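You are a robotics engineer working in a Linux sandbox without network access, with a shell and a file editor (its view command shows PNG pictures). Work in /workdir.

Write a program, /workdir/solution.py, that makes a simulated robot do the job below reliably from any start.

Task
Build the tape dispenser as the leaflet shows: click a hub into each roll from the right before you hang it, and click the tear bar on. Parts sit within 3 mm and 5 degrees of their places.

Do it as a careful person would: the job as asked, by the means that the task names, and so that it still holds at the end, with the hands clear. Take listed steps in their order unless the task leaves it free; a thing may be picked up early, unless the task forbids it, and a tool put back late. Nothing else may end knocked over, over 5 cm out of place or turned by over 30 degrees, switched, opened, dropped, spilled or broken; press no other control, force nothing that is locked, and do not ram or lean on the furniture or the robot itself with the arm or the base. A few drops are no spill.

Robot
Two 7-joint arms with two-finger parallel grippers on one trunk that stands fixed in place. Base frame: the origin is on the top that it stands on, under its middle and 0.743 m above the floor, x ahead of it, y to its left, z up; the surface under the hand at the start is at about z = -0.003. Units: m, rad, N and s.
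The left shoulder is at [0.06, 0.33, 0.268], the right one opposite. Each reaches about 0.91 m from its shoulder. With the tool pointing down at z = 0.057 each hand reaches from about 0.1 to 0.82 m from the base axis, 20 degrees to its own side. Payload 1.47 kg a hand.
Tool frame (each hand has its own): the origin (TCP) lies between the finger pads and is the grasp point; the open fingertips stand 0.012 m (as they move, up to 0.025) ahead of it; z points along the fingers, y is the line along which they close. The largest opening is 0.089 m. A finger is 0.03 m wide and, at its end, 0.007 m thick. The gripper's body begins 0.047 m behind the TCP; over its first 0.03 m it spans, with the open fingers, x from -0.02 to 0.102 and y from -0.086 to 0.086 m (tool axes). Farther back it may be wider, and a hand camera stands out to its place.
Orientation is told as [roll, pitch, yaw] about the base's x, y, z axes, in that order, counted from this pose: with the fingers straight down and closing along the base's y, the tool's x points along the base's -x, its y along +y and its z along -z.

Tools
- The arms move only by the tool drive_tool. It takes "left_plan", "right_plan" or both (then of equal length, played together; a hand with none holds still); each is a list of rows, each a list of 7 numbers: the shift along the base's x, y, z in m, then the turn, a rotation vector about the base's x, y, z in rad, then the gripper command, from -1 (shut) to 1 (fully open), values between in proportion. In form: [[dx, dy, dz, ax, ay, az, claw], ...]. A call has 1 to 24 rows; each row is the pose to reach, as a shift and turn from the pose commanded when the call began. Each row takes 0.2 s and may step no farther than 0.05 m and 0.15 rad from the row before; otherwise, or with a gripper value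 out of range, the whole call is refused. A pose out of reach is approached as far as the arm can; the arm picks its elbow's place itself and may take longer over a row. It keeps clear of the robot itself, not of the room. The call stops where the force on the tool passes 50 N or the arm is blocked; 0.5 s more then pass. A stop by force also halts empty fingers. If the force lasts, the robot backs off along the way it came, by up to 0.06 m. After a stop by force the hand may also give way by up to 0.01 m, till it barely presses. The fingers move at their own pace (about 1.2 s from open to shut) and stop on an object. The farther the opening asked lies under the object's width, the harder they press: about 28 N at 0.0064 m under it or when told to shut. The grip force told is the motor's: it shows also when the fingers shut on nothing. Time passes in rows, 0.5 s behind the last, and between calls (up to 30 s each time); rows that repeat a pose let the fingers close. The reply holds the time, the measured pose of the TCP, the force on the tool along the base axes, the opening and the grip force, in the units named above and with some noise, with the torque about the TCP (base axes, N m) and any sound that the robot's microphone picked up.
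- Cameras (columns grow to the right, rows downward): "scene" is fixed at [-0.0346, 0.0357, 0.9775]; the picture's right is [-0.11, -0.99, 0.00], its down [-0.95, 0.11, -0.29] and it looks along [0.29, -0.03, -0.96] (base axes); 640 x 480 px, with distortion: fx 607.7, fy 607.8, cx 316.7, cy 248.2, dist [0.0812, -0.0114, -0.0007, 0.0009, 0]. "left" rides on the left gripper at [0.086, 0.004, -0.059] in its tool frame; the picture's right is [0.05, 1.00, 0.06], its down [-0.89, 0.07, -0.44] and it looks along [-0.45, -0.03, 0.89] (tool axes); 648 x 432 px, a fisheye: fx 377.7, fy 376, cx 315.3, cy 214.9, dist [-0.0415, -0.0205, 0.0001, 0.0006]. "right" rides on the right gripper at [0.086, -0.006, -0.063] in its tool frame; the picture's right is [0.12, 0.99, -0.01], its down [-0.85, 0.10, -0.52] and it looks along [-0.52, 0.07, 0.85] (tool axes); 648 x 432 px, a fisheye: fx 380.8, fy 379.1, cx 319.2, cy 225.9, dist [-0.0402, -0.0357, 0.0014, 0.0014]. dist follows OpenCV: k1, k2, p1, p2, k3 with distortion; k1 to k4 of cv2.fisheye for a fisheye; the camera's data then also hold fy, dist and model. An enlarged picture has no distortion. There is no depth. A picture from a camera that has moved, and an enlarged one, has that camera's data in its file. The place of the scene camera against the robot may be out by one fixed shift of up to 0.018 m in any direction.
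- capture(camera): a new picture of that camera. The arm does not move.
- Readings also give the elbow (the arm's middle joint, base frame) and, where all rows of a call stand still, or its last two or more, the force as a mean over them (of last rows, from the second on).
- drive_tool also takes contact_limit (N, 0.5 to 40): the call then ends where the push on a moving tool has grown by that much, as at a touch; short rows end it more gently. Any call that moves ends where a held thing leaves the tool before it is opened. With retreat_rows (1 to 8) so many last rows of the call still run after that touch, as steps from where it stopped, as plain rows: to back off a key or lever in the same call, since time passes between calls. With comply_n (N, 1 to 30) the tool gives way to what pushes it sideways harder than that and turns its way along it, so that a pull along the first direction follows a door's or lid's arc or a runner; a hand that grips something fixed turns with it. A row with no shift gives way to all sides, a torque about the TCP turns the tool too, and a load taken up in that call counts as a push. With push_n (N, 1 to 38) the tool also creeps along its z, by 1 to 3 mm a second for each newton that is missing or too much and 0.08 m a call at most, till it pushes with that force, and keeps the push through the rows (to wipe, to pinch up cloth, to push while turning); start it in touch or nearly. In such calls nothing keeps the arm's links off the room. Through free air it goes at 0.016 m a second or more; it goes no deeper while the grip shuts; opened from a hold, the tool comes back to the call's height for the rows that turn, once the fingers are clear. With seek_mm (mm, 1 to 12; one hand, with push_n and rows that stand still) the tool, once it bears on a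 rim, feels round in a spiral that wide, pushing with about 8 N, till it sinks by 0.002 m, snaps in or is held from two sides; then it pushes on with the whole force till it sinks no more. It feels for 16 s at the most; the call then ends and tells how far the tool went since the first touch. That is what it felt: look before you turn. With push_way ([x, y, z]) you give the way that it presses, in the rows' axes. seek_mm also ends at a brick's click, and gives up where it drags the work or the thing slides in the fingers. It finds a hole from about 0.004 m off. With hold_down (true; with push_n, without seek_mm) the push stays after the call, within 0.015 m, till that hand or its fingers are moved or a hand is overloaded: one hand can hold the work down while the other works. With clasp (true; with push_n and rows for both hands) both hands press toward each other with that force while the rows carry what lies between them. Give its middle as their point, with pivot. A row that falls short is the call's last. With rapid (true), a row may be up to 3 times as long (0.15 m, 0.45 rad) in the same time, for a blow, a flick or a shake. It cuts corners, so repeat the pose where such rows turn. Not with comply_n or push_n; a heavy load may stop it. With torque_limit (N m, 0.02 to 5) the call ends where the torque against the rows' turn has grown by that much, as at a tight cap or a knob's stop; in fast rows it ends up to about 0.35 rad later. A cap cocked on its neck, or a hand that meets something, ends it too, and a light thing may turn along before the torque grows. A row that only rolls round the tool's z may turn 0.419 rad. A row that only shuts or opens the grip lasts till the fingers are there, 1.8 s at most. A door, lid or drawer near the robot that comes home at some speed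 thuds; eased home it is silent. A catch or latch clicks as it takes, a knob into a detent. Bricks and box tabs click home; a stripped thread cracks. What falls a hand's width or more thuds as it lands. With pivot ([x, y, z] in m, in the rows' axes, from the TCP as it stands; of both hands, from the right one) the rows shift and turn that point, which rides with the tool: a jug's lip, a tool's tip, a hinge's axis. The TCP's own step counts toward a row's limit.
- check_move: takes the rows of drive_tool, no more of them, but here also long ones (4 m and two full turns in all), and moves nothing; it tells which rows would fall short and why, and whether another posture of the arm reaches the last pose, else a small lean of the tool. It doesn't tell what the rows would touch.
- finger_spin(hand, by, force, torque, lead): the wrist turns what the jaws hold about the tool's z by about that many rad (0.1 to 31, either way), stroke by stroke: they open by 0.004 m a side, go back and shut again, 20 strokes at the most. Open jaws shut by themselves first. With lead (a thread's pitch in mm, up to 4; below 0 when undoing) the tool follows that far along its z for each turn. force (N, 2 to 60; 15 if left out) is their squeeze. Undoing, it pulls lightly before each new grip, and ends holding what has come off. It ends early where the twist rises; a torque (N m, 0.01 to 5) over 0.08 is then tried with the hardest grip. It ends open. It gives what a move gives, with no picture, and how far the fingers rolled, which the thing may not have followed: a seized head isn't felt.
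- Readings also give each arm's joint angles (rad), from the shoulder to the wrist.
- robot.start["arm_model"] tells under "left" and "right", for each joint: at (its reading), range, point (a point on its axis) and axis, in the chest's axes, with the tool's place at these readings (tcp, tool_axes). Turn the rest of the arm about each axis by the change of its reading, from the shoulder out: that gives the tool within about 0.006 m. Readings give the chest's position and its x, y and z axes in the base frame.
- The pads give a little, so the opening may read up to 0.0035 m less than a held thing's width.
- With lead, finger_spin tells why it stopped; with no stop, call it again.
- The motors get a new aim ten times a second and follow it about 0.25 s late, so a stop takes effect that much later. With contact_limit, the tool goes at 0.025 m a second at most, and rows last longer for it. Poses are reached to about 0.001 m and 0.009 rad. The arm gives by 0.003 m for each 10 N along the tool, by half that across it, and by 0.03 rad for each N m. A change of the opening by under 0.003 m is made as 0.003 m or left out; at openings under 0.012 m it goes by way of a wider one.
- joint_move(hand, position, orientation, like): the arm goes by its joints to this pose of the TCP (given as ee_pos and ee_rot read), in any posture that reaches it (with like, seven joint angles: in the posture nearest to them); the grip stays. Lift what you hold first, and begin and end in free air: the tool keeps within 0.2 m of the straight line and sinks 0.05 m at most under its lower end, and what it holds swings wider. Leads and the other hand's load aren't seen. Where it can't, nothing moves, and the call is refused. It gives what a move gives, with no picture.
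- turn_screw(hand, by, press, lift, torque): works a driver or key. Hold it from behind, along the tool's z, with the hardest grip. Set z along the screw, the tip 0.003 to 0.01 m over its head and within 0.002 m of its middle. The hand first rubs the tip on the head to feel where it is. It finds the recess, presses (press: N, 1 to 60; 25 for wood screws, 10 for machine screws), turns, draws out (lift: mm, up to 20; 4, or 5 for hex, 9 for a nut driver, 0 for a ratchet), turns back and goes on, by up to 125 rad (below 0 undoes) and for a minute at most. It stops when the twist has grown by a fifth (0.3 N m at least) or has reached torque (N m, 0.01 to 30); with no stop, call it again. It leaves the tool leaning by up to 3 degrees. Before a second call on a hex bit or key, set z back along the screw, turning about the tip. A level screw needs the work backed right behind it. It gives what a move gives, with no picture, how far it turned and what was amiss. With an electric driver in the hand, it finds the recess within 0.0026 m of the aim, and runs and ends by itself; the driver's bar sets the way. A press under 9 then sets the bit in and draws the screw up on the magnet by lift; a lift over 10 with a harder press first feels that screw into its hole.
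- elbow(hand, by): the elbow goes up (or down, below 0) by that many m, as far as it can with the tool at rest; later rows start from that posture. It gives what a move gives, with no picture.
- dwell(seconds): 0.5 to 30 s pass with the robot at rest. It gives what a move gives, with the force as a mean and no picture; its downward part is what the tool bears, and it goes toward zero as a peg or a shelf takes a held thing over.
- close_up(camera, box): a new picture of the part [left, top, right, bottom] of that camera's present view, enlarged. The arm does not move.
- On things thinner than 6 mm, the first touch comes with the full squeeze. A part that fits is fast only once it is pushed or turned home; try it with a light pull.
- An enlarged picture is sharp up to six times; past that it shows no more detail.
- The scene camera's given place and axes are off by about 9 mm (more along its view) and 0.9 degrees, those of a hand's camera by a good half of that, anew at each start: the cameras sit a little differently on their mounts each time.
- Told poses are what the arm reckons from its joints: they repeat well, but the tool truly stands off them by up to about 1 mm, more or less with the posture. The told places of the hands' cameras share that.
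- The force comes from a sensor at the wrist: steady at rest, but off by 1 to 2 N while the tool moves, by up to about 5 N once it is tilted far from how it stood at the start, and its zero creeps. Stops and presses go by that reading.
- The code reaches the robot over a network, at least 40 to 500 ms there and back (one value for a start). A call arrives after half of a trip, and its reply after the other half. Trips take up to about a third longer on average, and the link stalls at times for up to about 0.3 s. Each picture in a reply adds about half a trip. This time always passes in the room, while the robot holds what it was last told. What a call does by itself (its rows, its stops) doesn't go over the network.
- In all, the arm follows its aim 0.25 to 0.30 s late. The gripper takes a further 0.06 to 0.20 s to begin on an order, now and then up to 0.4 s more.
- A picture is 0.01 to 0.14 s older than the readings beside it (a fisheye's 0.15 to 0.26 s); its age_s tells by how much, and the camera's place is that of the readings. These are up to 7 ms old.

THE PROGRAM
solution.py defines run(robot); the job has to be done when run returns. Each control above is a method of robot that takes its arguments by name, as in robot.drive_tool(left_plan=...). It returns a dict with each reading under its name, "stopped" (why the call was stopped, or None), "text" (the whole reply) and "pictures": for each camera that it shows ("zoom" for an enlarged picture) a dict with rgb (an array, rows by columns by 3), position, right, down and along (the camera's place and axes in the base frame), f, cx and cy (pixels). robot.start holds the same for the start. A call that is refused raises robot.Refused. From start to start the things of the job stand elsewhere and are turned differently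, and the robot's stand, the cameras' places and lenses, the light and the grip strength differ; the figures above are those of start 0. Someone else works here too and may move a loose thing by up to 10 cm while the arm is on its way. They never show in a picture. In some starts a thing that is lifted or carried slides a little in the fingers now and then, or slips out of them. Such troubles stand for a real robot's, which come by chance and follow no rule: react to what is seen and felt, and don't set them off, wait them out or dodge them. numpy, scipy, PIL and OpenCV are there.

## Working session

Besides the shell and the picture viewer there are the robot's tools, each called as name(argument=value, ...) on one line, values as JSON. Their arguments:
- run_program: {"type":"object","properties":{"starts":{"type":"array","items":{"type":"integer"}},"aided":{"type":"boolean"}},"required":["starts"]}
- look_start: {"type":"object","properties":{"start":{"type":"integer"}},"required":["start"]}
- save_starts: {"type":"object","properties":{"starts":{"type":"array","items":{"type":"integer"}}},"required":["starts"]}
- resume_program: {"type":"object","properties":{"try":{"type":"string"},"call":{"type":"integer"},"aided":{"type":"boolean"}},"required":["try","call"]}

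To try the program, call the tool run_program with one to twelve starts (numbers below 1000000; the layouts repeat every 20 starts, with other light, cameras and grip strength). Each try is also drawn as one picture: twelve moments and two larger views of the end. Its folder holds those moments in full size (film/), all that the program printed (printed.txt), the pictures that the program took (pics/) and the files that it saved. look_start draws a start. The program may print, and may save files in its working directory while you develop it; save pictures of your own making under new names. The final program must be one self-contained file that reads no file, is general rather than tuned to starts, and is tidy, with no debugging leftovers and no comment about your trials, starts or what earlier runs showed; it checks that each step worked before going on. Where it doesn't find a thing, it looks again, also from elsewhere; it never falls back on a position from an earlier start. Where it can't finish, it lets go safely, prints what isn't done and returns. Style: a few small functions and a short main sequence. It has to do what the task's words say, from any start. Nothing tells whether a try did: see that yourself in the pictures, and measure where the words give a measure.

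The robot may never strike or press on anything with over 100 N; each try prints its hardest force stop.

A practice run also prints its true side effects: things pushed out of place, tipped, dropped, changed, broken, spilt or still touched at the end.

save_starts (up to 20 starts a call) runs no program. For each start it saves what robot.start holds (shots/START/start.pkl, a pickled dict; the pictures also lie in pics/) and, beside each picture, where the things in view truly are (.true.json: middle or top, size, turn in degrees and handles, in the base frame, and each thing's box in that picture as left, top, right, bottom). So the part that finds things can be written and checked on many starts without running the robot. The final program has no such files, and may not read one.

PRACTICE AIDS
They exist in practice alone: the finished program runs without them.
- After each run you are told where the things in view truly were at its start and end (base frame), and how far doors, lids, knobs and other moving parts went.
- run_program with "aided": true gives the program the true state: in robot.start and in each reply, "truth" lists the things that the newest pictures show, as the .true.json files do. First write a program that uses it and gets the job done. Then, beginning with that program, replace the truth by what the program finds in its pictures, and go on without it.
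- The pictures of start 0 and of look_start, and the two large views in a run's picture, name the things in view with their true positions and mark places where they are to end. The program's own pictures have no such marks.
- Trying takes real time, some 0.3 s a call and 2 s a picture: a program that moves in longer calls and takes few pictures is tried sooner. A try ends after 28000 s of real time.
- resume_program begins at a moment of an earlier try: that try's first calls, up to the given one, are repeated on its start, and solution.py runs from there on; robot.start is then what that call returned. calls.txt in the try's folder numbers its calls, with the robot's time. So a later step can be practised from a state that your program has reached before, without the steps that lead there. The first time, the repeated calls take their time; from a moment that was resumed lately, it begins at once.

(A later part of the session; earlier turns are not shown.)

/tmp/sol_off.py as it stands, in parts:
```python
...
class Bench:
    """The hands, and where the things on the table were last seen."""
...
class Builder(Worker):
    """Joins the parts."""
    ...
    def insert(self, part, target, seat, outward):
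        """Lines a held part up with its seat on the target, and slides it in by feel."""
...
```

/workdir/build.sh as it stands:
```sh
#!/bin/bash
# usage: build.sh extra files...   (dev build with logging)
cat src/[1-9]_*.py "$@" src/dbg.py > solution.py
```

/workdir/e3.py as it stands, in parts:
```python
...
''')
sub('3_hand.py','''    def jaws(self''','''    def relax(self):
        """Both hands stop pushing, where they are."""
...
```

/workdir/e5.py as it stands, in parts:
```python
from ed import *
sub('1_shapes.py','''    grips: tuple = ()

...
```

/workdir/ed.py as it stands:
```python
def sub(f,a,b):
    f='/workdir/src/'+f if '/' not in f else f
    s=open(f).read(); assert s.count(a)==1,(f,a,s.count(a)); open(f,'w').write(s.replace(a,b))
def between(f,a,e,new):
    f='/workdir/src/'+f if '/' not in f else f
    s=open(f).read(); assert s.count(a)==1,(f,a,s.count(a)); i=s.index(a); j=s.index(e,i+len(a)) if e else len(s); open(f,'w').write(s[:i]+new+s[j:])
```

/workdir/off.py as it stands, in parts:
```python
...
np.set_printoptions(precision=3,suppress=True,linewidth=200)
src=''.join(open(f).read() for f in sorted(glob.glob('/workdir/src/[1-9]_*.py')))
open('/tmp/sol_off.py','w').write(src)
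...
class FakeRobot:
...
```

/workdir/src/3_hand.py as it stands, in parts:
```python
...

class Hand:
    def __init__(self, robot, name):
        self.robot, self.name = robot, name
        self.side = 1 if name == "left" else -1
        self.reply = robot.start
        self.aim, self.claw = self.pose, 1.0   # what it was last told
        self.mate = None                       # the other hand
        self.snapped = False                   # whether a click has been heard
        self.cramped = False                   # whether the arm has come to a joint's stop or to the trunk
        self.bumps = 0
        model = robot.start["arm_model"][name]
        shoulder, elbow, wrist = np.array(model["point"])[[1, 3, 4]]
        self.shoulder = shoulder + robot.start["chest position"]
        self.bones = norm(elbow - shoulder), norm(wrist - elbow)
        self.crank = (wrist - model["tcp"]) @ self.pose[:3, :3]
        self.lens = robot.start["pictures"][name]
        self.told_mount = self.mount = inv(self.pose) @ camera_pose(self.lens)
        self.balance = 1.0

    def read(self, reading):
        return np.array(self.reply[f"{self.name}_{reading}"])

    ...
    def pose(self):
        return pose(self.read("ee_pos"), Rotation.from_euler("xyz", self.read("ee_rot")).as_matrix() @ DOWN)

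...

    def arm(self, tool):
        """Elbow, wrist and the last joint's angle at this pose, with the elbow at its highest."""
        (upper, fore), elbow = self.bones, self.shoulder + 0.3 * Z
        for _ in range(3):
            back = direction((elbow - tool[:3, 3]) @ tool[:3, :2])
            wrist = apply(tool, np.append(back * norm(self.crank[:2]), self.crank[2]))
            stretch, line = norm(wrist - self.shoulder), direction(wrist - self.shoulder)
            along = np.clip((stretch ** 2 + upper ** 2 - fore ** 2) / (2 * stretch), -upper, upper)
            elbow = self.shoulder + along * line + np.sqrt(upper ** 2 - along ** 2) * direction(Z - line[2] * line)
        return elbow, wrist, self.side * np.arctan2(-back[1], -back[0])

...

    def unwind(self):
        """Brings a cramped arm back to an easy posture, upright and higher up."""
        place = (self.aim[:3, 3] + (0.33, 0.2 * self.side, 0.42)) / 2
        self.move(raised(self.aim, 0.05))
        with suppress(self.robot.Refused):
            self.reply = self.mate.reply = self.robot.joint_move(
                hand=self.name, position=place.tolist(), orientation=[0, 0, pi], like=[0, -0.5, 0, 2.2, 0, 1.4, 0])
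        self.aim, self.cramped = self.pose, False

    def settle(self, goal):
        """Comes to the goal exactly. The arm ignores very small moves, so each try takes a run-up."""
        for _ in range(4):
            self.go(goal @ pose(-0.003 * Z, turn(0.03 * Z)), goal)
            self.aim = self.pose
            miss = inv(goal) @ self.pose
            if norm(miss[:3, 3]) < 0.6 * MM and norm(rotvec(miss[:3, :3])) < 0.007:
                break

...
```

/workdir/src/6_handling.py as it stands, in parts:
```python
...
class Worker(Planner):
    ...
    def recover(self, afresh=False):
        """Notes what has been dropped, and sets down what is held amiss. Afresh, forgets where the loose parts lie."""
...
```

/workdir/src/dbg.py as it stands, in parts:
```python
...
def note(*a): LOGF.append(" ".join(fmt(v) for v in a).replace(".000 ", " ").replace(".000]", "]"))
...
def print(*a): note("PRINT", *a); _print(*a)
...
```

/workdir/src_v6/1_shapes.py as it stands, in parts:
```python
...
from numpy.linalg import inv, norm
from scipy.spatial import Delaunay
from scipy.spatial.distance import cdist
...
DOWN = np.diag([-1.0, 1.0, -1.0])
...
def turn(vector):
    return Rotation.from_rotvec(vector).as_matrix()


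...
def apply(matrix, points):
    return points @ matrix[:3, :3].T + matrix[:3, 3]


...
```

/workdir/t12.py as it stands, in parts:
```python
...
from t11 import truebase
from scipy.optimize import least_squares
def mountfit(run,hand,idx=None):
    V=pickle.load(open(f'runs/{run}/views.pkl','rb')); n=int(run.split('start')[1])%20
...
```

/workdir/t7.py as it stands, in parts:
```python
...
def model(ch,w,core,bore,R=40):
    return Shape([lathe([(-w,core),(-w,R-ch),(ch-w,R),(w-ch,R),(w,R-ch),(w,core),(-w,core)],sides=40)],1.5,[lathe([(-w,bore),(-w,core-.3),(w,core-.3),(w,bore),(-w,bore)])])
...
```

```bash
cd /workdir; cat > /tmp/e.py <<'E'
import sys; sys.path.insert(0,'/workdir')
from ed import *
sub('1_shapes.py','from scipy.spatial import Delaunay','from scipy.optimize import least_squares\nfrom scipy.spatial import Delaunay')
between('3_hand.py','''        model = robot.start["arm_model"][name]''','''        self.lens =''','''        model = robot.start["arm_model"][name]
        points = np.add(model["point"], robot.start["chest position"])
        self.joints, self.first_pose = list(zip(points, np.array(model["axis"]), model["at"])), self.pose
        self.shoulder, elbow, wrist = points[[1, 3, 4]]
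        self.bones = norm(elbow - self.shoulder), norm(wrist - elbow)
        self.crank = apply(inv(self.pose), wrist)
''')
sub('3_hand.py','''class Hand:
''','''EASY_POSTURE = 0, -0.5, 0, 2.2, 0, 1.4, 0


class Hand:
''')
sub('3_hand.py','''    def arm(self, tool):''','''    def pose_at(self, angles):
        """The tool's pose at these joint angles."""
        motion = pose()
        for (point, axis, first), angle in zip(self.joints, angles):
            motion = motion @ pose(point, turn(axis * (angle - first))) @ pose(-point)
        return motion @ self.first_pose

    def arm(self, tool):''')
between('3_hand.py','''    def unwind(self):''','''    def settle(''','''    def unwind(self):
        """Brings a cramped arm back to an easy posture, joint by joint, with the tool held high."""
        place = (self.aim[:3, 3] + (0.33, 0.2 * self.side, 0.5)) / 2
        with suppress(self.robot.Refused):
            for wanted in np.linspace(0.9 * self.read("joint angles"), EASY_POSTURE, 8):
                angles = least_squares(lambda q: np.r_[q - wanted, 20 * (self.pose_at(q)[:3, 3] - place)], wanted).x
                tool = self.pose_at(angles)
                self.reply = self.mate.reply = self.robot.joint_move(
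                    hand=self.name, position=tool[:3, 3].tolist(), like=angles.tolist(),
                    orientation=Rotation.from_matrix(tool[:3, :3] @ DOWN).as_euler("xyz").tolist())
                if self.reply["stopped"]:
                    break
        self.aim, self.cramped = self.pose, False

''')
E
python3 /tmp/e.py; cat > /tmp/u.py <<'E'
import sys; sys.path.insert(0,'/workdir')
from off import *
b=Bench(FakeRobot(9)); R=b.left.robot; R.Refused=KeyError
print(b.right.crank,b.left.crank)
for h,q in [(b.right,[3.1,-0.4,-1.5,2.2,2.4,-0.8,-0.7]),(b.right,[-1.3,-1.5,0.6,2.8,0.8,1.9,0.2]),(b.left,[-0.5,-0.3,1.9,2.2,0.3,0.9,2.3]),(b.left,[-3,-0.3,2.9,2.2,0.3,0.9,2.3])]:
    def jm(hand,position,like,orientation):
        T=h.pose_at(like); sv=h.first_pose,h.joints; h.first_pose=pose(h.joints[3][0]); h.joints=h.joints[:3]; e=h.pose_at(like)[:3,3]; h.first_pose,h.joints=sv
        print(np.array(like).round(2),T[:3,3],T[:3,2],e); return dict(R.start,stopped=None)
    R.joint_move=jm; h.reply=dict(R.start); h.reply[h.name+'_joint angles']=q; h.aim=h.pose_at(q); print(h.name,h.aim[:3,3]); h.unwind()
E
python3 /tmp/u.py
```

```text
[ 0.059 -0.048 -0.247] [ 0.074 -0.02  -0.247]
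right [0.174 0.046 0.17 ]
[ 2.8  -0.12 -1.25  2.04  2.34 -1.48 -0.63] [ 0.256 -0.072  0.33 ] [ 0.623 -0.223 -0.75 ] [ 0.096 -0.29   0.561]
[ 2.31 -0.57 -0.72  2.17  2.33 -1.29 -0.54] [ 0.258 -0.068  0.33 ] [ 0.386  0.211 -0.898] [ 0.169 -0.398  0.536]
[ 1.96 -0.85 -0.43  2.47  2.22 -0.93 -0.45] [ 0.261 -0.065  0.331] [ 0.386  0.585 -0.713] [ 0.151 -0.497  0.497]
[ 1.25 -0.93 -0.91  2.74  0.86  1.02 -0.36] [ 0.26  -0.062  0.334] [-0.36   0.918 -0.166] [ 0.03  -0.547  0.47 ]
[ 1.08 -0.8  -0.63  2.6   0.67  1.15 -0.27] [ 0.257 -0.068  0.334] [-0.372  0.786 -0.494] [ 0.003 -0.503  0.503]
[ 0.87 -0.69 -0.32  2.47  0.52  1.27 -0.18] [ 0.256 -0.073  0.334] [-0.299  0.581 -0.757] [-0.023 -0.455  0.525]
[ 0.63 -0.61  0.    2.34  0.39  1.4  -0.09] [ 0.255 -0.076  0.334] [-0.197  0.322 -0.926] [-0.042 -0.405  0.538]
[ 0.37 -0.56  0.35  2.2   0.26  1.53  0.  ] [ 0.255 -0.079  0.335] [-0.091  0.031 -0.995] [-0.052 -0.355  0.543]
right [ 0.258 -0.33   0.216]
[-1.04 -1.42  0.46  2.43  0.71  1.84  0.18] [ 0.296 -0.266  0.357] [ 0.279 -0.001 -0.96 ] [-0.062 -0.074  0.357]
[-0.9  -1.29  0.45  2.42  0.64  1.77  0.15] [ 0.295 -0.266  0.358] [ 0.231  0.051 -0.972] [-0.089 -0.106  0.395]
[-0.74 -1.16  0.41  2.4   0.56  1.72  0.13] [ 0.295 -0.266  0.358] [ 0.178  0.093 -0.98 ] [-0.109 -0.147  0.43 ]
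[-0.57 -1.03  0.36  2.38  0.46  1.68  0.1 ] [ 0.295 -0.266  0.358] [ 0.118  0.118 -0.986] [-0.12  -0.192  0.46 ]
[-0.4  -0.92  0.29  2.35  0.37  1.66  0.08] [ 0.295 -0.266  0.358] [ 0.057  0.121 -0.991] [-0.122 -0.237  0.485]
[-0.23 -0.83  0.22  2.32  0.27  1.65  0.05] [ 0.296 -0.266  0.358] [-0.001  0.101 -0.995] [-0.116 -0.278  0.503]
[-0.06 -0.76  0.15  2.28  0.17  1.66  0.03] [ 0.297 -0.265  0.357] [-0.053  0.063 -0.997] [-0.104 -0.312  0.516]
[ 0.1  -0.7   0.08  2.25  0.08  1.69 -0.  ] [ 0.297 -0.265  0.357] [-0.097  0.009 -0.995] [-0.088 -0.341  0.526]
left [ 0.126 -0.12   0.131]
[-0.26 -0.58  1.3   1.96 -0.03  1.7   2.07] [0.233 0.034 0.309] [ 0.259  0.563 -0.785] [-0.071  0.243  0.521]
[-0.17 -0.63  1.18  2.02  0.02  1.63  1.77] [0.233 0.035 0.31 ] [ 0.275  0.489 -0.828] [-0.086  0.256  0.517]
[-0.09 -0.64  1.07  2.06  0.08  1.58  1.48] [0.232 0.036 0.312] [ 0.248  0.406 -0.879] [-0.09   0.271  0.518]
[-0.   -0.63  0.96  2.1   0.13  1.55  1.18] [0.232 0.037 0.313] [ 0.198  0.317 -0.927] [-0.088  0.286  0.523]
[ 0.09 -0.6   0.84  2.13  0.18  1.52  0.89] [0.231 0.038 0.314] [ 0.131  0.226 -0.965] [-0.08   0.303  0.529]
[ 0.19 -0.57  0.71  2.16  0.23  1.5   0.59] [0.231 0.039 0.315] [ 0.052  0.137 -0.989] [-0.068  0.32   0.536]
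[ 0.3  -0.53  0.57  2.18  0.26  1.49  0.3 ] [0.231 0.041 0.315] [-0.035  0.055 -0.998] [-0.054  0.336  0.543]
[ 0.43 -0.5   0.41  2.2   0.29  1.48  0.  ] [0.23  0.042 0.316] [-0.125 -0.02  -0.992] [-0.037  0.351  0.549]
left [0.482 0.34  0.051]
[-2.68  0.26  2.67  2.17  0.26  1.43  2.07] [0.412 0.269 0.272] [-0.213 -0.36  -0.908] [0.043 0.365 0.563]
[-2.32  0.22  2.31  2.1   0.25  1.52  1.77] [0.412 0.269 0.271] [-0.305 -0.391 -0.869] [0.068 0.378 0.562]
[-1.93  0.1   1.94  1.97  0.24  1.66  1.48] [0.412 0.269 0.27 ] [-0.429 -0.314 -0.847] [0.102 0.358 0.561]
[-1.27 -0.47  1.39  1.96  0.09  1.65  1.18] [0.411 0.271 0.27 ] [-0.334  0.37  -0.867] [0.073 0.196 0.534]
[-0.97 -0.54  1.12  2.11  0.11  1.48  0.89] [0.41  0.271 0.273] [-0.162  0.372 -0.914] [0.025 0.194 0.531]
[-0.67 -0.48  0.81  2.21  0.12  1.38  0.59] [0.408 0.27  0.275] [-0.079  0.234 -0.969] [0.002 0.236 0.544]
[-0.31 -0.41  0.45  2.25  0.09  1.34  0.3 ] [0.406 0.27  0.276] [-0.063  0.094 -0.994] [-0.002  0.286  0.556]
[ 0.07 -0.37  0.07  2.25  0.05  1.33  0.  ] [0.405 0.271 0.277] [-0.078 -0.01  -0.997] [0.003 0.33  0.56 ]
```

```bash
cd /workdir; python3 resume.py 035_start129 477 9 /tmp/x.py --next; grep -n "arm_model" resume.py | cut -c1-80; cat > /tmp/x.py <<'E'
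_h0 = Hand.__init__
def _h1(h, robot, name):
    _h0(h, robot, name); m = robot.start["arm_model"][name]; note("AT", m["at"], h.read("joint angles"), np.add(m["tcp"], robot.start["chest position"]), h.pose[:3, 3])
Hand.__init__ = _h1
_b2 = Builder.__init__
def _b3(b, robot):
    _b2(b, robot); b.right.cramped = True; b.recover()
Builder.__init__ = _b3
E
python3 resume.py 035_start129 477 9 /tmp/x.py --next
```

```text
8:st=base64.b64encode(pickle.dumps((H,v['state'],v['room'],float(l[1])>float(l[2
```

resume_program(try="035_start129", call=477)

```text
start 129: the program ran to its end; ended at 964 s after 82 calls; force stops 0; side effects: td roll yellow is still touched; picture: runs/038_start129/film.png
truly, at the start (base frame, m): tape dispenser base middle [0.193, 0.109, 0.015], turned -149.0 degrees; side plate middle [0.493, 0.305, 0.034], turned 60.0 degrees; side plate middle [0.469, 0.241, 0.034], turned 61.0 degrees; side plate middle [0.444, 0.221, 0.034], turned 60.0 degrees; side plate middle [0.42, 0.179, 0.034], turned 60.0 degrees; guide roller middle [0.381, 0.286, 0.013], turned 150.0 degrees; silver reflective tape roll middle [0.227, -0.133, 0.036], turned -31.0 degrees; yellow reflective tape roll middle [0.13, -0.074, 0.036], turned -31.0 degrees; tear bar middle [0.339, 0.314, 0.011], turned -133.0 degrees; tape hub middle [0.175, -0.22, 0.023], turned -31.0 degrees; tape hub middle [0.079, -0.16, 0.023], turned -31.0 degrees; tape dispenser leaflet middle [0.532, -0.022, 0.124], turned -121.0 degrees; small orange t-shirt middle [0.545, 0.588, 0.027], its own corners (two of the hem, then the upper outer ends) [[0.466, 0.616, -0.002], [0.534, 0.598, -0.003], [0.532, 0.475, -0.004], [0.532, 0.68, -0.004]], the middle of its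 top edge [0.598, 0.526, 0.0], 20% lying open; ironing tub middle [0.612, 0.535, 0.028], turned -120.0 degrees; dispenser parts tray middle [0.402, 0.274, 0.004], turned -120.0 degrees; small orange t-shirt middle [0.687, 0.489, 0.026], its own corners (two of the hem, then the upper outer ends) [[0.657, 0.496, -0.003], [0.676, 0.476, -0.004], [0.701, 0.384, -0.004], [0.726, 0.583, -0.003]], the middle of its top edge [0.739, 0.493, -0.003], 21% lying open
truly, at the end (base frame, m): tape dispenser base middle [0.193, 0.109, 0.015], turned -149.0 degrees; side plate middle [0.195, 0.067, 0.035], turned 31.0 degrees; side plate middle [0.16, 0.045, 0.035], turned -149.0 degrees; side plate middle [0.265, 0.11, 0.035], turned -149.0 degrees; side plate middle [0.231, 0.089, 0.035], turned -149.0 degrees; guide roller middle [0.178, 0.136, 0.03], turned 121.0 degrees; silver reflective tape roll middle [0.25, 0.102, 0.057], turned 121.0 degrees; yellow reflective tape roll middle [0.203, 0.081, 0.165], turned -48.0 degrees; tear bar middle [0.156, 0.17, 0.023], turned 32.0 degrees; tape hub middle [0.248, 0.101, 0.057], turned -59.0 degrees; tape hub middle [0.2, 0.079, 0.165], turned -48.0 degrees; reflective tape tray middle [0.151, -0.15, 0.009], turned -121.0 degrees; dispenser parts tray middle [0.402, 0.274, 0.004], turned -120.0 degrees; tape dispenser leaflet middle [0.532, -0.022, 0.124], turned -121.0 degrees
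Setback: the right hand did not arrive: out of reach.
Setback: the right hand did not arrive: out of reach.
Setback: the right hand did not arrive: out of reach.
Setback: the right hand did not arrive: out of reach.
Setback: the right hand did not arrive: out of reach.
Setback: the right hand did not arrive: out of reach.
Setback: the right hand did not arrive: out of reach.
Setback: the right hand did not arrive: out of reach.
Setback: the right hand did not arrive: out of reach.
Setback: the right hand did not arrive: out of reach.
Setback: the right hand did not arrive: out of reach.
Setback: the right hand did not arrive: out of reach.
Not done: yellow roll
Setback: the right hand did not arrive: out of reach.
Setback: the right hand did not arrive: out of reach.
Setback: the right hand did not arrive: out of reach.
Setback: the right hand did not arrive: out of reach.
Setback: the right hand did not arrive: out of reach.
Setback: the right hand did not arrive: out of reach.
Setback: the right hand did not arrive: out of reach.
Setback: the right hand did not arrive: out of reach.
Setback: the right hand did not arrive: out of reach.
Setback: the right hand did not arrive: out of reach.
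Setback: the right hand did not arrive: out of reach.
Setback: the right hand did not arrive: out of reach.
real 132 cpu 17
```

```bash
cd /workdir; head -8 runs/038_start129/log.txt | cut -c1-240 | grep -v "KEYS"; grep -c JM runs/038_start129/log.txt
```

```text
AT [-1.16 -0.319 0.754 2.18 0.232 1.21 2.62] [-0.524 -0.665 0.321 2.63 0.469 1.5 1.07] [0.447 0.459 0.26] [0.29 0.289 0.212]
AT [0.542 0.182 0.189 1.57 -0.034 1.39 -2.41] [2.92 -0.552 -1.66 2.1 2.96 -0.672 -2.42] [0.463 0.016 0.316] [0.178 0.054 0.169]
  #3 r 886.1 [177.8 54.4 169.3] [-0.525 -0.007 -2.58] F [-0.8, 0.6, -1.2] w 76.8 q [2.9, -0.6, -1.7, 2.1, 3.0, -0.7, -2.4] 
STEP side plate 1
STEP side plate 2
STEP side plate 3
STEP side plate 4
0
```

```bash
cd /workdir; cat > /tmp/e.py <<'E'
import sys; sys.path.insert(0,'/workdir')
from ed import *
between('3_hand.py','''        points = np.add(model["point"]''','''        self.lens =''','''        points = np.add([*model["point"], model["tcp"]], robot.start["chest position"])
        self.joints = list(zip(points, np.array(model["axis"]), model["at"]))
        self.first_pose = pose(points[-1], np.transpose(model["tool_axes"]))
        self.shoulder, elbow, wrist = points[[1, 3, 4]]
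        self.bones = norm(elbow - self.shoulder), norm(wrist - elbow)
        self.crank = apply(inv(self.first_pose), wrist)
''')
E
python3 /tmp/e.py; python3 resume.py 035_start129 477 9 /tmp/x.py --next
```

```text
(no output)
```

resume_program(try="035_start129", call=477)

```text
start 129: the program ran to its end; ended at 1101 s after 124 calls; force stops 0; side effects: td roll yellow is still touched; pressed on project shelves with the arm or base; picture: runs/039_start129/film.png
truly, at the start (base frame, m): tape dispenser base middle [0.193, 0.109, 0.015], turned -149.0 degrees; side plate middle [0.493, 0.305, 0.034], turned 60.0 degrees; side plate middle [0.469, 0.241, 0.034], turned 61.0 degrees; side plate middle [0.444, 0.221, 0.034], turned 60.0 degrees; side plate middle [0.42, 0.179, 0.034], turned 60.0 degrees; guide roller middle [0.381, 0.286, 0.013], turned 150.0 degrees; silver reflective tape roll middle [0.227, -0.133, 0.036], turned -31.0 degrees; yellow reflective tape roll middle [0.13, -0.074, 0.036], turned -31.0 degrees; tear bar middle [0.339, 0.314, 0.011], turned -133.0 degrees; tape hub middle [0.175, -0.22, 0.023], turned -31.0 degrees; tape hub middle [0.079, -0.16, 0.023], turned -31.0 degrees; tape dispenser leaflet middle [0.532, -0.022, 0.124], turned -121.0 degrees; small orange t-shirt middle [0.545, 0.588, 0.027], its own corners (two of the hem, then the upper outer ends) [[0.466, 0.616, -0.002], [0.534, 0.598, -0.003], [0.532, 0.475, -0.004], [0.532, 0.68, -0.004]], the middle of its top edge [0.598, 0.526, 0.0], 20% lying open; ironing tub middle [0.612, 0.535, 0.028], turned -120.0 degrees; dispenser parts tray middle [0.402, 0.274, 0.004], turned -120.0 degrees; small orange t-shirt middle [0.687, 0.489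, 0.026], its own corners (two of the hem, then the upper outer ends) [[0.657, 0.496, -0.003], [0.676, 0.476, -0.004], [0.701, 0.384, -0.004], [0.726, 0.583, -0.003]], the middle of its top edge [0.739, 0.493, -0.003], 21% lying open
truly, at the end (base frame, m): tape dispenser base middle [0.193, 0.109, 0.015], turned -149.0 degrees; side plate middle [0.195, 0.067, 0.035], turned 31.0 degrees; side plate middle [0.16, 0.045, 0.035], turned -149.0 degrees; side plate middle [0.265, 0.11, 0.035], turned -149.0 degrees; side plate middle [0.231, 0.089, 0.035], turned -149.0 degrees; guide roller middle [0.178, 0.136, 0.03], turned 121.0 degrees; silver reflective tape roll middle [0.25, 0.102, 0.057], turned 121.0 degrees; yellow reflective tape roll middle [0.464, 0.105, 0.315], turned -150.0 degrees; tear bar middle [0.156, 0.17, 0.023], turned 32.0 degrees; tape hub middle [0.248, 0.101, 0.057], turned -59.0 degrees; tape hub middle [0.462, 0.106, 0.315], turned -149.0 degrees; tape dispenser leaflet middle [0.532, -0.022, 0.124], turned -121.0 degrees; small orange t-shirt middle [0.545, 0.588, 0.027], its own corners (two of the hem, then the upper outer ends) [[0.466, 0.616, -0.002], [0.534, 0.598, -0.003], [0.532, 0.475, -0.004], [0.532, 0.68, -0.004]], the middle of its top edge [0.598, 0.526, 0.0], 20% lying open; dispenser parts tray middle [0.402, 0.274, 0.004], turned -120.0 degrees; ironing tub middle [0.612, 0.535, 0.028], turned -120.0 degrees
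Setback: the right hand did not arrive: out of reach.
Setback: the right hand did not arrive: out of reach.
Setback: the right hand did not arrive: out of reach.
Setback: the right hand did not arrive: out of reach.
Setback: the right hand did not arrive: out of reach.
Setback: the right hand did not arrive: out of reach.
Setback: the right hand did not arrive: out of reach.
Setback: the right hand did not arrive: out of reach.
Setback: the right hand did not arrive: out of reach.
Setback: the right hand did not arrive: out of reach.
Setback: the right hand did not arrive: out of reach.
Setback: the right hand did not arrive: out of reach.
Not done: yellow roll
Setback: the right hand did not arrive: out of reach.
Setback: the right hand did not arrive: out of reach.
Setback: the right hand did not arrive: out of reach.
Setback: the right hand did not arrive: out of reach.
Setback: the right hand did not arrive: out of reach.
Setback: the right hand did not arrive: out of reach.
Setback: the right hand did not arrive: out of reach.
Setback: the right hand did not arrive: out of reach.
Setback: the right hand did not arrive: out of reach.
Setback: the right hand did not arrive: out of reach.
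Setback: the right hand did not arrive: out of reach.
Setback: the right hand did not arrive: out of reach.
real 365 cpu 20
```

```bash
cd /workdir; head -40 runs/039_start129/log.txt | sed -E 's/F \[[^]]*\]//; s/right hand out of reach, approached as far as the arm can//' | cut -c1-220 | grep -v "KEYS\|STEP\|^AT"; grep JM runs/039_start129/log.txt | grep -v None | cut -c1-250 | head -3
```

```text
  #3 r 886.1 [177.8 54.4 169.3] [-0.525 -0.007 -2.58]  w 76.8 q [2.9, -0.6, -1.7, 2.1, 3.0, -0.7, -2.4] 
  #4 JM right 887.8 [256.1 -66.8 329.5] [-0.371 -0.129 -2.83] [2.44 -0.644 -1.19 1.85 2.85 -1.31 -2.13] 0.077 None
  #5 JM right 889 [258.5 -64.8 330.6] [-0.576 0.038 -3.02] [2.15 -0.815 -0.846 2.12 2.68 -1.06 -1.84] 0.077 None
  #6 JM right 890.9 [260.6 -62.5 325.9] [-0.694 0.139 -3.13] [2.09 -0.946 -0.695 2.31 2.46 -0.948 -1.58] 0.077 stopped (right hand): the arm was blocked (upper arm on something outside); the commanded pose is now the mea
chose 0 right [0.177 0.056 0.063] [-0.007 0.011 0] -2.59
chose 1.89 left [0.24 0.36 0.212] [-0.465 0.088 0] -1.61
  #7 l 893.5 [240.2 360.5 211.6] [-0.077 -0.464 -1.59]  w 88.8 q [-0.6, -0.8, 0.0, 2.7, 0.3, 1.6, 0.8]  hardest press of base, trunk or arm so far: 67 N stops so far: 1
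  #8 r 895.8 [338.7 87.2 270.3] [-0.417 0.163 -2.94]  w 76.8 q [3.1, -0.8, -1.5, 1.6, 2.3, -1.1, -1.8]  : row 9 (row 9: joint 1 at its end (1 is at the shoulder); short by 0.028 m and 0.087 rad) hardest press of base, tr
PRINT Setback: the right hand did not arrive: out of reach.
  #9 r 897.2 [338.2 87.4 270.5] [-0.417 0.163 -2.94]  w 76.8 q [3.1, -0.8, -1.5, 1.6, 2.3, -1.1, -1.8]  hardest press of base, trunk or arm so far: 67 N stops so far: 1
  #10 JM right 898.4 [337.9 -52.2 383.9] [-0.18 0.288 3.07] [2.69 -0.55 -1.2 1.67 2.35 -1.49 -1.61] 0.077 None
  #11 JM right 899.6 [340.2 -50.9 384.4] [-0.501 0.316 2.9] [2.32 -0.66 -0.853 1.94 2.26 -1.23 -1.4] 0.077 None
  #12 JM right 901.8 [343.2 -47 381.9] [-0.867 0.346 2.8] [2.06 -0.867 -0.616 2.3 2.02 -0.922 -1.13] 0.077 stopped (right hand): the arm was blocked (upper arm on something outside); the commanded pose is now the measure
chose 0.25 right [0.177 0.056 0.063] [-0.007 0.011 0] -2.59
  #13 r 904.1 [393 96.6 308.4] [-0.481 0.37 3.12]  w 76.8 q [3.1, -0.7, -1.5, 1.6, 2.0, -1.1, -1.5]  : row 7 (row 7: joint 1 at its end (1 is at the shoulder); short by 0.003 m and 0.017 rad) hardest press of base, trunk
PRINT Setback: the right hand did not arrive: out of reach.
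  #14 r 905.3 [392.8 96.6 308.5] [-0.48 0.368 3.12]  w 76.8 q [3.1, -0.7, -1.5, 1.6, 2.0, -1.1, -1.5]  hardest press of base, trunk or arm so far: 67 N stops so far: 2
  #15 JM right 906.5 [365.8 -47.8 403.1] [-0.249 0.504 2.85] [2.66 -0.415 -1.22 1.7 2.22 -1.43 -1.43] 0.077 None
  #16 JM right 907.7 [367.9 -45.4 403.7] [-0.592 0.452 2.72] [2.29 -0.578 -0.824 1.96 2.1 -1.2 -1.2] 0.077 None
  #17 JM right 909.9 [371.8 -40.6 400.7] [-0.981 0.415 2.69] [2.08 -0.876 -0.628 2.35 1.8 -0.911 -0.956] 0.077 stopped (right hand): the arm was blocked (upper arm on something outside); the commanded pose is now the mea
chose 0.245 right [0.178 0.055 0.063] [0.142 0.102 -0] -2.59
  #18 r 912.3 [408.4 107.8 311.3] [-0.538 0.398 3.11]  w 76.8 q [3.1, -0.7, -1.5, 1.6, 2.0, -1.0, -1.5]  : row 7 (row 7: joint 1 at its end (1 is at the shoulder); short by 0.006 m and 0.017 rad) hardest press of base, t
PRINT Setback: the right hand did not arrive: out of reach.
  #19 r 913.5 [408.6 107.7 311.7] [-0.54 0.398 3.1]  w 76.8 q [3.1, -0.7, -1.5, 1.6, 2.0, -1.0, -1.5]  hardest press of base, trunk or arm so far: 73 N stops so far: 3
  #20 JM right 914.7 [373.8 -42 405] [-0.286 0.525 2.84] [2.66 -0.417 -1.22 1.7 2.19 -1.4 -1.42] 0.077 None
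  #6 JM right 890.9 [260.6 -62.5 325.9] [-0.694 0.139 -3.13] [2.09 -0.946 -0.695 2.31 2.46 -0.948 -1.58] 0.077 stopped (right hand): the arm was blocked (upper arm on something outside); the commanded pose is now the measured one
  #12 JM right 901.8 [343.2 -47 381.9] [-0.867 0.346 2.8] [2.06 -0.867 -0.616 2.3 2.02 -0.922 -1.13] 0.077 stopped (right hand): the arm was blocked (upper arm on something outside); the commanded pose is now the measured one
  #17 JM right 909.9 [371.8 -40.6 400.7] [-0.981 0.415 2.69] [2.08 -0.876 -0.628 2.35 1.8 -0.911 -0.956] 0.077 stopped (right hand): the arm was blocked (upper arm on something outside); the commanded pose is now the measured one
```

```bash
cd /workdir; ls runs/039_start129 runs/039_start129/film | head -30; ls runs/*/room_*.png 2>/dev/null | head
```

```text
runs/039_start129:
calls.txt
film
film.png
log.txt
pics
printed.txt
solution.py
views.pkl

runs/039_start129/film:
00_884s.png
01_884s.png
02_932s.png
03_932s.png
04_983s.png
05_983s.png
06_1038s.png
07_1038s.png
08_1093s.png
09_1093s.png
10_1101s.png
11_1101s.png
runs/012_start3/room_l0.png
runs/012_start3/room_l1.png
runs/012_start3/room_r0.png
runs/012_start3/room_r1.png
runs/012_start9/room_l0.png
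runs/012_start9/room_l1.png
runs/012_start9/room_r0.png
runs/012_start9/room_r1.png
```

View /workdir/runs/039_start129/film.png

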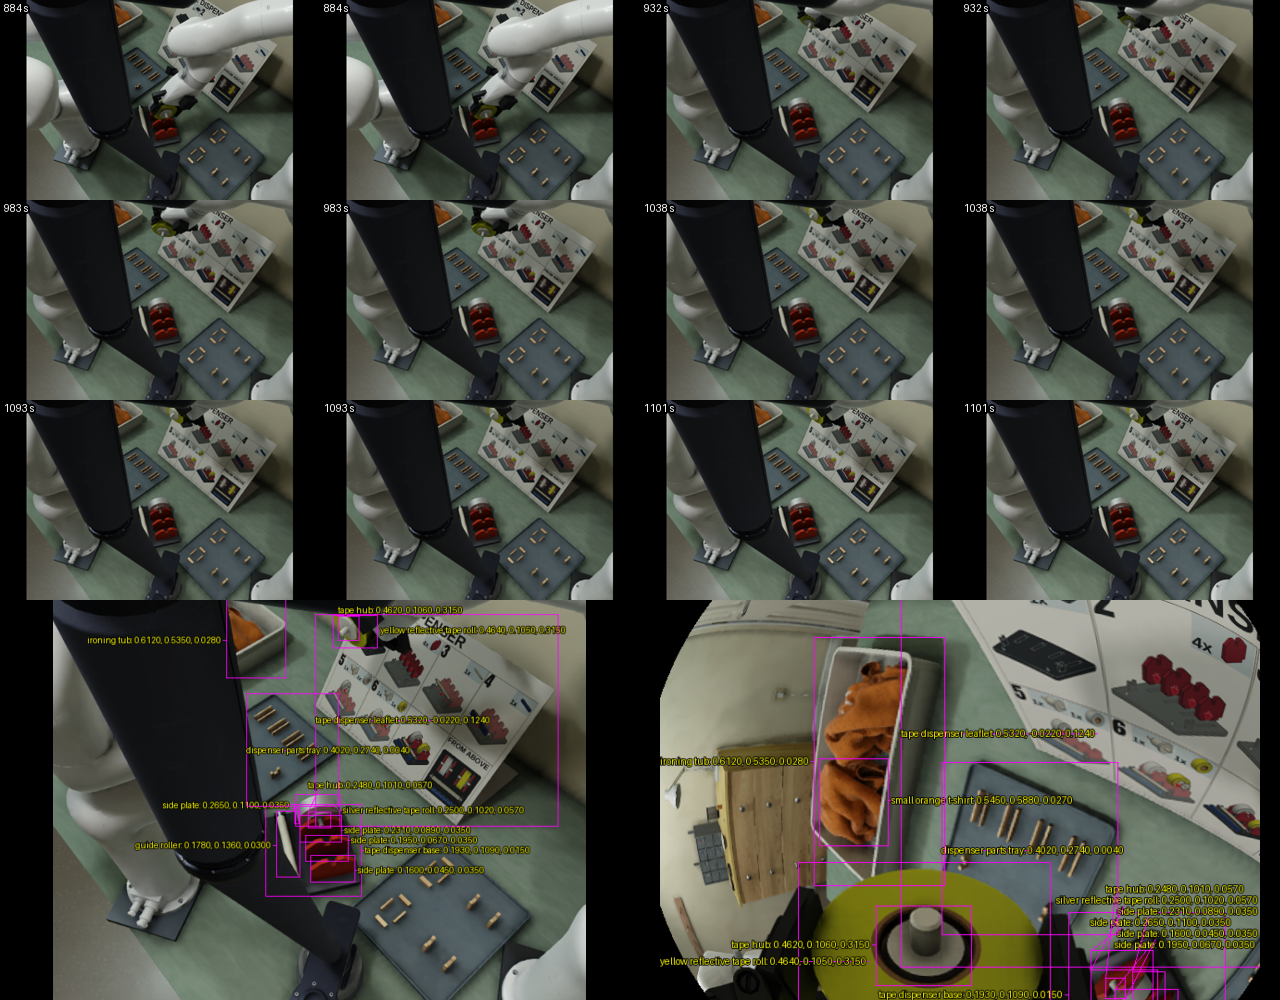

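```bash
cd /workdir; rm -f v/a.png; python3 -c "
import cv2,numpy as np
f=lambda n:cv2.imread(f'runs/012_start{n}.png'.replace('.png','')+'.png')
I=[cv2.imread(f'runs/012_start{s}/room_{t}.png') for s in (3,9) for t in ('l1','r1')]
cv2.imwrite('v/a.png',np.vstack([np.hstack(I[:2]),np.hstack(I[2:])]))"
```

```text
(no output)
```

View /workdir/v/a.png

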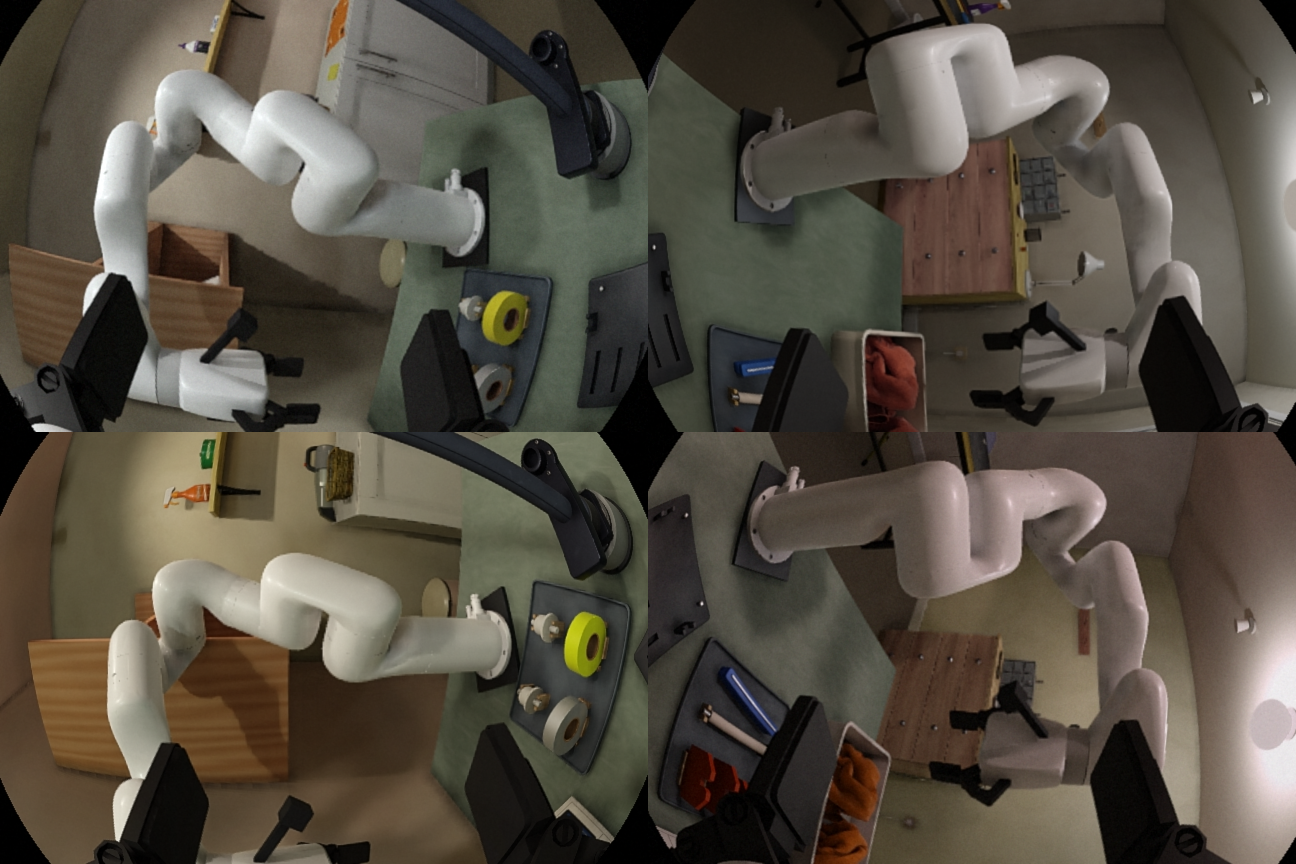

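```bash
cd /workdir; cat > /tmp/e.py <<'E'
import sys; sys.path.insert(0,'/workdir')
from ed import *
sub('1_shapes.py','from scipy.optimize import least_squares\n','')
sub('3_hand.py','''EASY_POSTURE = 0, -0.5, 0, 2.2, 0, 1.4, 0


''','')
between('3_hand.py','''    def unwind(self):''','''    def settle(''','''    def unwind(self):
        """Raises a cramped arm over the table's middle, turns its joints back there, and lowers it again."""
        now = np.clip(self.read("joint angles"), -2.95, 2.95)
        first = max(now[0], -2.1)
        stages = [now, (first, 0, 0.8 - first, 1, *now[4:]), (0.8, 0, 0, 1, 0, 1.4, 0), (0.5, -0.5, 0, 2.2, 0, 1.4, 0)]
        with suppress(self.robot.Refused):
            for angles in np.vstack([np.linspace(*leg, 5)[1:] for leg in zip(stages, stages[1:])]):
                tool = self.pose_at(angles)
                self.reply = self.mate.reply = self.robot.joint_move(
                    hand=self.name, position=tool[:3, 3].tolist(), like=angles.tolist(),
                    orientation=Rotation.from_matrix(tool[:3, :3] @ DOWN).as_euler("xyz").tolist())
                if self.reply["stopped"]:
                    break
        self.aim, self.cramped = self.pose, False

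''')
E
python3 /tmp/e.py; python3 /tmp/u.py | head -41;  python3 resume.py 035_start129 477 9 /tmp/x.py --next
```

```text
[ 0.059 -0.048 -0.247] [ 0.073 -0.021 -0.247]
right [0.174 0.046 0.17 ]
[ 2.95 -0.3  -1.66  1.9   2.4  -0.8  -0.7 ] [0.345 0.065 0.264] [ 0.368  0.379 -0.849] [ 0.159 -0.296  0.546]
[ 2.95 -0.2  -1.83  1.6   2.4  -0.8  -0.7 ] [0.451 0.057 0.396] [ 0.611  0.429 -0.665] [ 0.139 -0.294  0.553]
[ 2.95 -0.1  -1.99  1.3   2.4  -0.8  -0.7 ] [0.515 0.002 0.558] [ 0.827  0.397 -0.399] [ 0.119 -0.293  0.557]
[ 2.95  0.   -2.15  1.    2.4  -0.8  -0.7 ] [ 0.512 -0.087  0.732] [ 0.955  0.288 -0.069] [ 0.096 -0.293  0.561]
[ 2.41  0.   -1.61  1.    1.8  -0.25 -0.52] [ 0.503 -0.062  0.905] [0.762 0.439 0.476] [ 0.096 -0.293  0.561]
[ 1.88  0.   -1.08  1.    1.2   0.3  -0.35] [0.419 0.04  0.951] [0.403 0.81  0.426] [ 0.096 -0.293  0.561]
[ 1.34  0.   -0.54  1.    0.6   0.85 -0.18] [0.384 0.114 0.836] [ 0.316  0.934 -0.165] [ 0.096 -0.292  0.561]
[0.8 0.  0.  1.  0.  1.4 0. ] [0.423 0.044 0.681] [ 0.471  0.485 -0.737] [ 0.096 -0.292  0.561]
[ 0.73 -0.12  0.    1.3   0.    1.4   0.  ] [0.433 0.    0.601] [ 0.402  0.356 -0.844] [ 0.072 -0.32   0.565]
[ 0.65 -0.25  0.    1.6   0.    1.4   0.  ] [ 0.426 -0.052  0.516] [ 0.304  0.231 -0.924] [ 0.043 -0.343  0.565]
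[ 0.57 -0.38  0.    1.9   0.    1.4   0.  ] [ 0.402 -0.109  0.428] [ 0.18   0.117 -0.977] [ 0.011 -0.362  0.56 ]
[ 0.5 -0.5  0.   2.2  0.   1.4  0. ] [ 0.36  -0.166  0.34 ] [ 0.036  0.02  -0.999] [-0.023 -0.375  0.55 ]
right [ 0.258 -0.33   0.216]
[-1.3  -1.12  0.98  2.35  0.8   1.9   0.2 ] [ 0.335 -0.254  0.234] [-0.237  0.133 -0.962] [ 0.034 -0.076  0.421]
[-1.3  -0.75  1.35  1.9   0.8   1.9   0.2 ] [ 0.378 -0.098  0.259] [-0.402  0.11  -0.909] [ 0.058 -0.132  0.49 ]
[-1.3  -0.38  1.72  1.45  0.8   1.9   0.2 ] [0.327 0.068 0.394] [-0.42   0.232 -0.877] [ 0.079 -0.206  0.538]
[-1.3  0.   2.1  1.   0.8  1.9  0.2] [0.199 0.078 0.656] [-0.428  0.533 -0.729] [ 0.097 -0.293  0.561]
[-0.78  0.    1.58  1.    0.6   1.78  0.15] [0.258 0.082 0.646] [-0.211  0.576 -0.79 ] [ 0.097 -0.292  0.561]
[-0.25  0.    1.05  1.    0.4   1.65  0.1 ] [0.318 0.077 0.646] [ 0.021  0.579 -0.815] [ 0.097 -0.292  0.561]
[0.28 0.   0.52 1.   0.2  1.52 0.05] [0.374 0.063 0.658] [ 0.253  0.545 -0.799] [ 0.096 -0.292  0.561]
[0.8 0.  0.  1.  0.  1.4 0. ] [0.423 0.044 0.681] [ 0.471  0.485 -0.737] [ 0.096 -0.292  0.561]
[ 0.73 -0.12  0.    1.3   0.    1.4   0.  ] [0.433 0.    0.601] [ 0.402  0.356 -0.844] [ 0.072 -0.32   0.565]
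[ 0.65 -0.25  0.    1.6   0.    1.4   0.  ] [ 0.426 -0.052  0.516] [ 0.304  0.231 -0.924] [ 0.043 -0.343  0.565]
[ 0.57 -0.38  0.    1.9   0.    1.4   0.  ] [ 0.402 -0.109  0.428] [ 0.18   0.117 -0.977] [ 0.011 -0.362  0.56 ]
[ 0.5 -0.5  0.   2.2  0.   1.4  0. ] [ 0.36  -0.166  0.34 ] [ 0.036  0.02  -0.999] [-0.023 -0.375  0.55 ]
left [ 0.126 -0.12   0.131]
[-0.5  -0.22  1.75  1.9   0.3   0.9   2.3 ] [ 0.187 -0.217  0.29 ] [ 0.074 -0.301 -0.951] [0.019 0.249 0.552]
[-0.5  -0.15  1.6   1.6   0.3   0.9   2.3 ] [ 0.269 -0.245  0.471] [ 0.169 -0.583 -0.795] [0.045 0.262 0.557]
[-0.5  -0.08  1.45  1.3   0.3   0.9   2.3 ] [ 0.351 -0.201  0.651] [ 0.313 -0.765 -0.563] [0.071 0.277 0.561]
[-0.5  0.   1.3  1.   0.3  0.9  2.3] [ 0.415 -0.097  0.809] [ 0.48  -0.827 -0.294] [0.096 0.292 0.561]
[-0.18  0.    0.98  1.    0.22  1.02  1.72] [ 0.417 -0.092  0.775] [ 0.481 -0.769 -0.421] [0.096 0.292 0.561]
[0.15 0.   0.65 1.   0.15 1.15 1.15] [ 0.419 -0.082  0.742] [ 0.481 -0.691 -0.539] [0.096 0.292 0.561]
[0.48 0.   0.32 1.   0.08 1.27 0.57] [ 0.422 -0.066  0.71 ] [ 0.479 -0.596 -0.645] [0.096 0.292 0.561]
[0.8 0.  0.  1.  0.  1.4 0. ] [ 0.423 -0.044  0.681] [ 0.471 -0.485 -0.737] [0.096 0.292 0.561]
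[ 0.73 -0.12  0.    1.3   0.    1.4   0.  ] [ 0.433 -0.001  0.601] [ 0.402 -0.356 -0.844] [0.072 0.32  0.565]
[ 0.65 -0.25  0.    1.6   0.    1.4   0.  ] [0.426 0.051 0.516] [ 0.304 -0.231 -0.924] [0.043 0.343 0.565]
[ 0.57 -0.38  0.    1.9   0.    1.4   0.  ] [0.402 0.108 0.428] [ 0.18  -0.117 -0.977] [0.011 0.362 0.56 ]
[ 0.5 -0.5  0.   2.2  0.   1.4  0. ] [0.36  0.166 0.34 ] [ 0.037 -0.02  -0.999] [-0.023  0.375  0.55 ]
left [0.482 0.34  0.051]
```

```bash
cd /workdir; cat > /tmp/e.py <<'E'
import sys; sys.path.insert(0,'/workdir')
from ed import *
between('3_hand.py','''        first = max(now[0]''','''        with suppress''','''        first = max(now[0], -1.9)
        stages = [now, (first, 0, 1 - first, 0.9, *now[4:]), (1, 0, 0, 0.9, 0, 1.4, 0), (0.5, -0.5, 0, 2.2, 0, 1.4, 0)]
''')
E
python3 /tmp/e.py; python3 /tmp/u.py | head -10 | cut -c40-70;  python3 resume.py 035_start129 477 9 /tmp/x.py --next
```

```text
0.247]

.7 ] [0.33  0.083 0.281] [ 0.35
.7 ] [0.417 0.094 0.428] [ 0.58
.7 ] [0.462 0.058 0.6  ] [ 0.77
.7 ] [ 0.445 -0.019  0.775] [0.
.52] [ 0.421 -0.01   0.948] [0.
.35] [0.316 0.07  0.995] [0.209
.18] [0.274 0.144 0.884] [ 0.13
097 0.727] [ 0.403  0.627 -0.66
```

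resume_program(try="035_start129", call=477)

```text
start 129: the program ran to its end; ended at 949 s after 38 calls; force stops 0; side effects: none; picture: runs/040_start129/film.png
truly, at the start (base frame, m): tape dispenser base middle [0.193, 0.109, 0.015], turned -149.0 degrees; side plate middle [0.493, 0.305, 0.034], turned 60.0 degrees; side plate middle [0.469, 0.241, 0.034], turned 61.0 degrees; side plate middle [0.444, 0.221, 0.034], turned 60.0 degrees; side plate middle [0.42, 0.179, 0.034], turned 60.0 degrees; guide roller middle [0.381, 0.286, 0.013], turned 150.0 degrees; silver reflective tape roll middle [0.227, -0.133, 0.036], turned -31.0 degrees; yellow reflective tape roll middle [0.13, -0.074, 0.036], turned -31.0 degrees; tear bar middle [0.339, 0.314, 0.011], turned -133.0 degrees; tape hub middle [0.175, -0.22, 0.023], turned -31.0 degrees; tape hub middle [0.079, -0.16, 0.023], turned -31.0 degrees; tape dispenser leaflet middle [0.532, -0.022, 0.124], turned -121.0 degrees; small orange t-shirt middle [0.545, 0.588, 0.027], its own corners (two of the hem, then the upper outer ends) [[0.466, 0.616, -0.002], [0.534, 0.598, -0.003], [0.532, 0.475, -0.004], [0.532, 0.68, -0.004]], the middle of its top edge [0.598, 0.526, 0.0], 20% lying open; ironing tub middle [0.612, 0.535, 0.028], turned -120.0 degrees; dispenser parts tray middle [0.402, 0.274, 0.004], turned -120.0 degrees; small orange t-shirt middle [0.687, 0.489, 0.026], its own corners (two of the hem, then the upper outer ends) [[0.657, 0.496, -0.003], [0.676, 0.476, -0.004], [0.701, 0.384, -0.004], [0.726, 0.583, -0.003]], the middle of its top edge [0.739, 0.493, -0.003], 21% lying open
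truly, at the end (base frame, m): tape dispenser base middle [0.193, 0.109, 0.015], turned -149.0 degrees; side plate middle [0.195, 0.067, 0.035], turned 31.0 degrees; side plate middle [0.16, 0.045, 0.035], turned -149.0 degrees; side plate middle [0.265, 0.11, 0.035], turned -149.0 degrees; side plate middle [0.231, 0.089, 0.035], turned -149.0 degrees; guide roller middle [0.178, 0.136, 0.03], turned 121.0 degrees; silver reflective tape roll middle [0.25, 0.102, 0.057], turned 121.0 degrees; yellow reflective tape roll middle [0.18, 0.057, 0.057], turned 121.0 degrees; tear bar middle [0.156, 0.17, 0.023], turned 32.0 degrees; tape hub middle [0.248, 0.101, 0.057], turned -59.0 degrees; tape hub middle [0.178, 0.056, 0.057], turned 121.0 degrees; dispenser parts tray middle [0.402, 0.274, 0.004], turned -120.0 degrees; reflective tape tray middle [0.151, -0.15, 0.009], turned -121.0 degrees; tape dispenser leaflet middle [0.532, -0.022, 0.124], turned -121.0 degrees
The tape dispenser is built.
real 113 cpu 19
```

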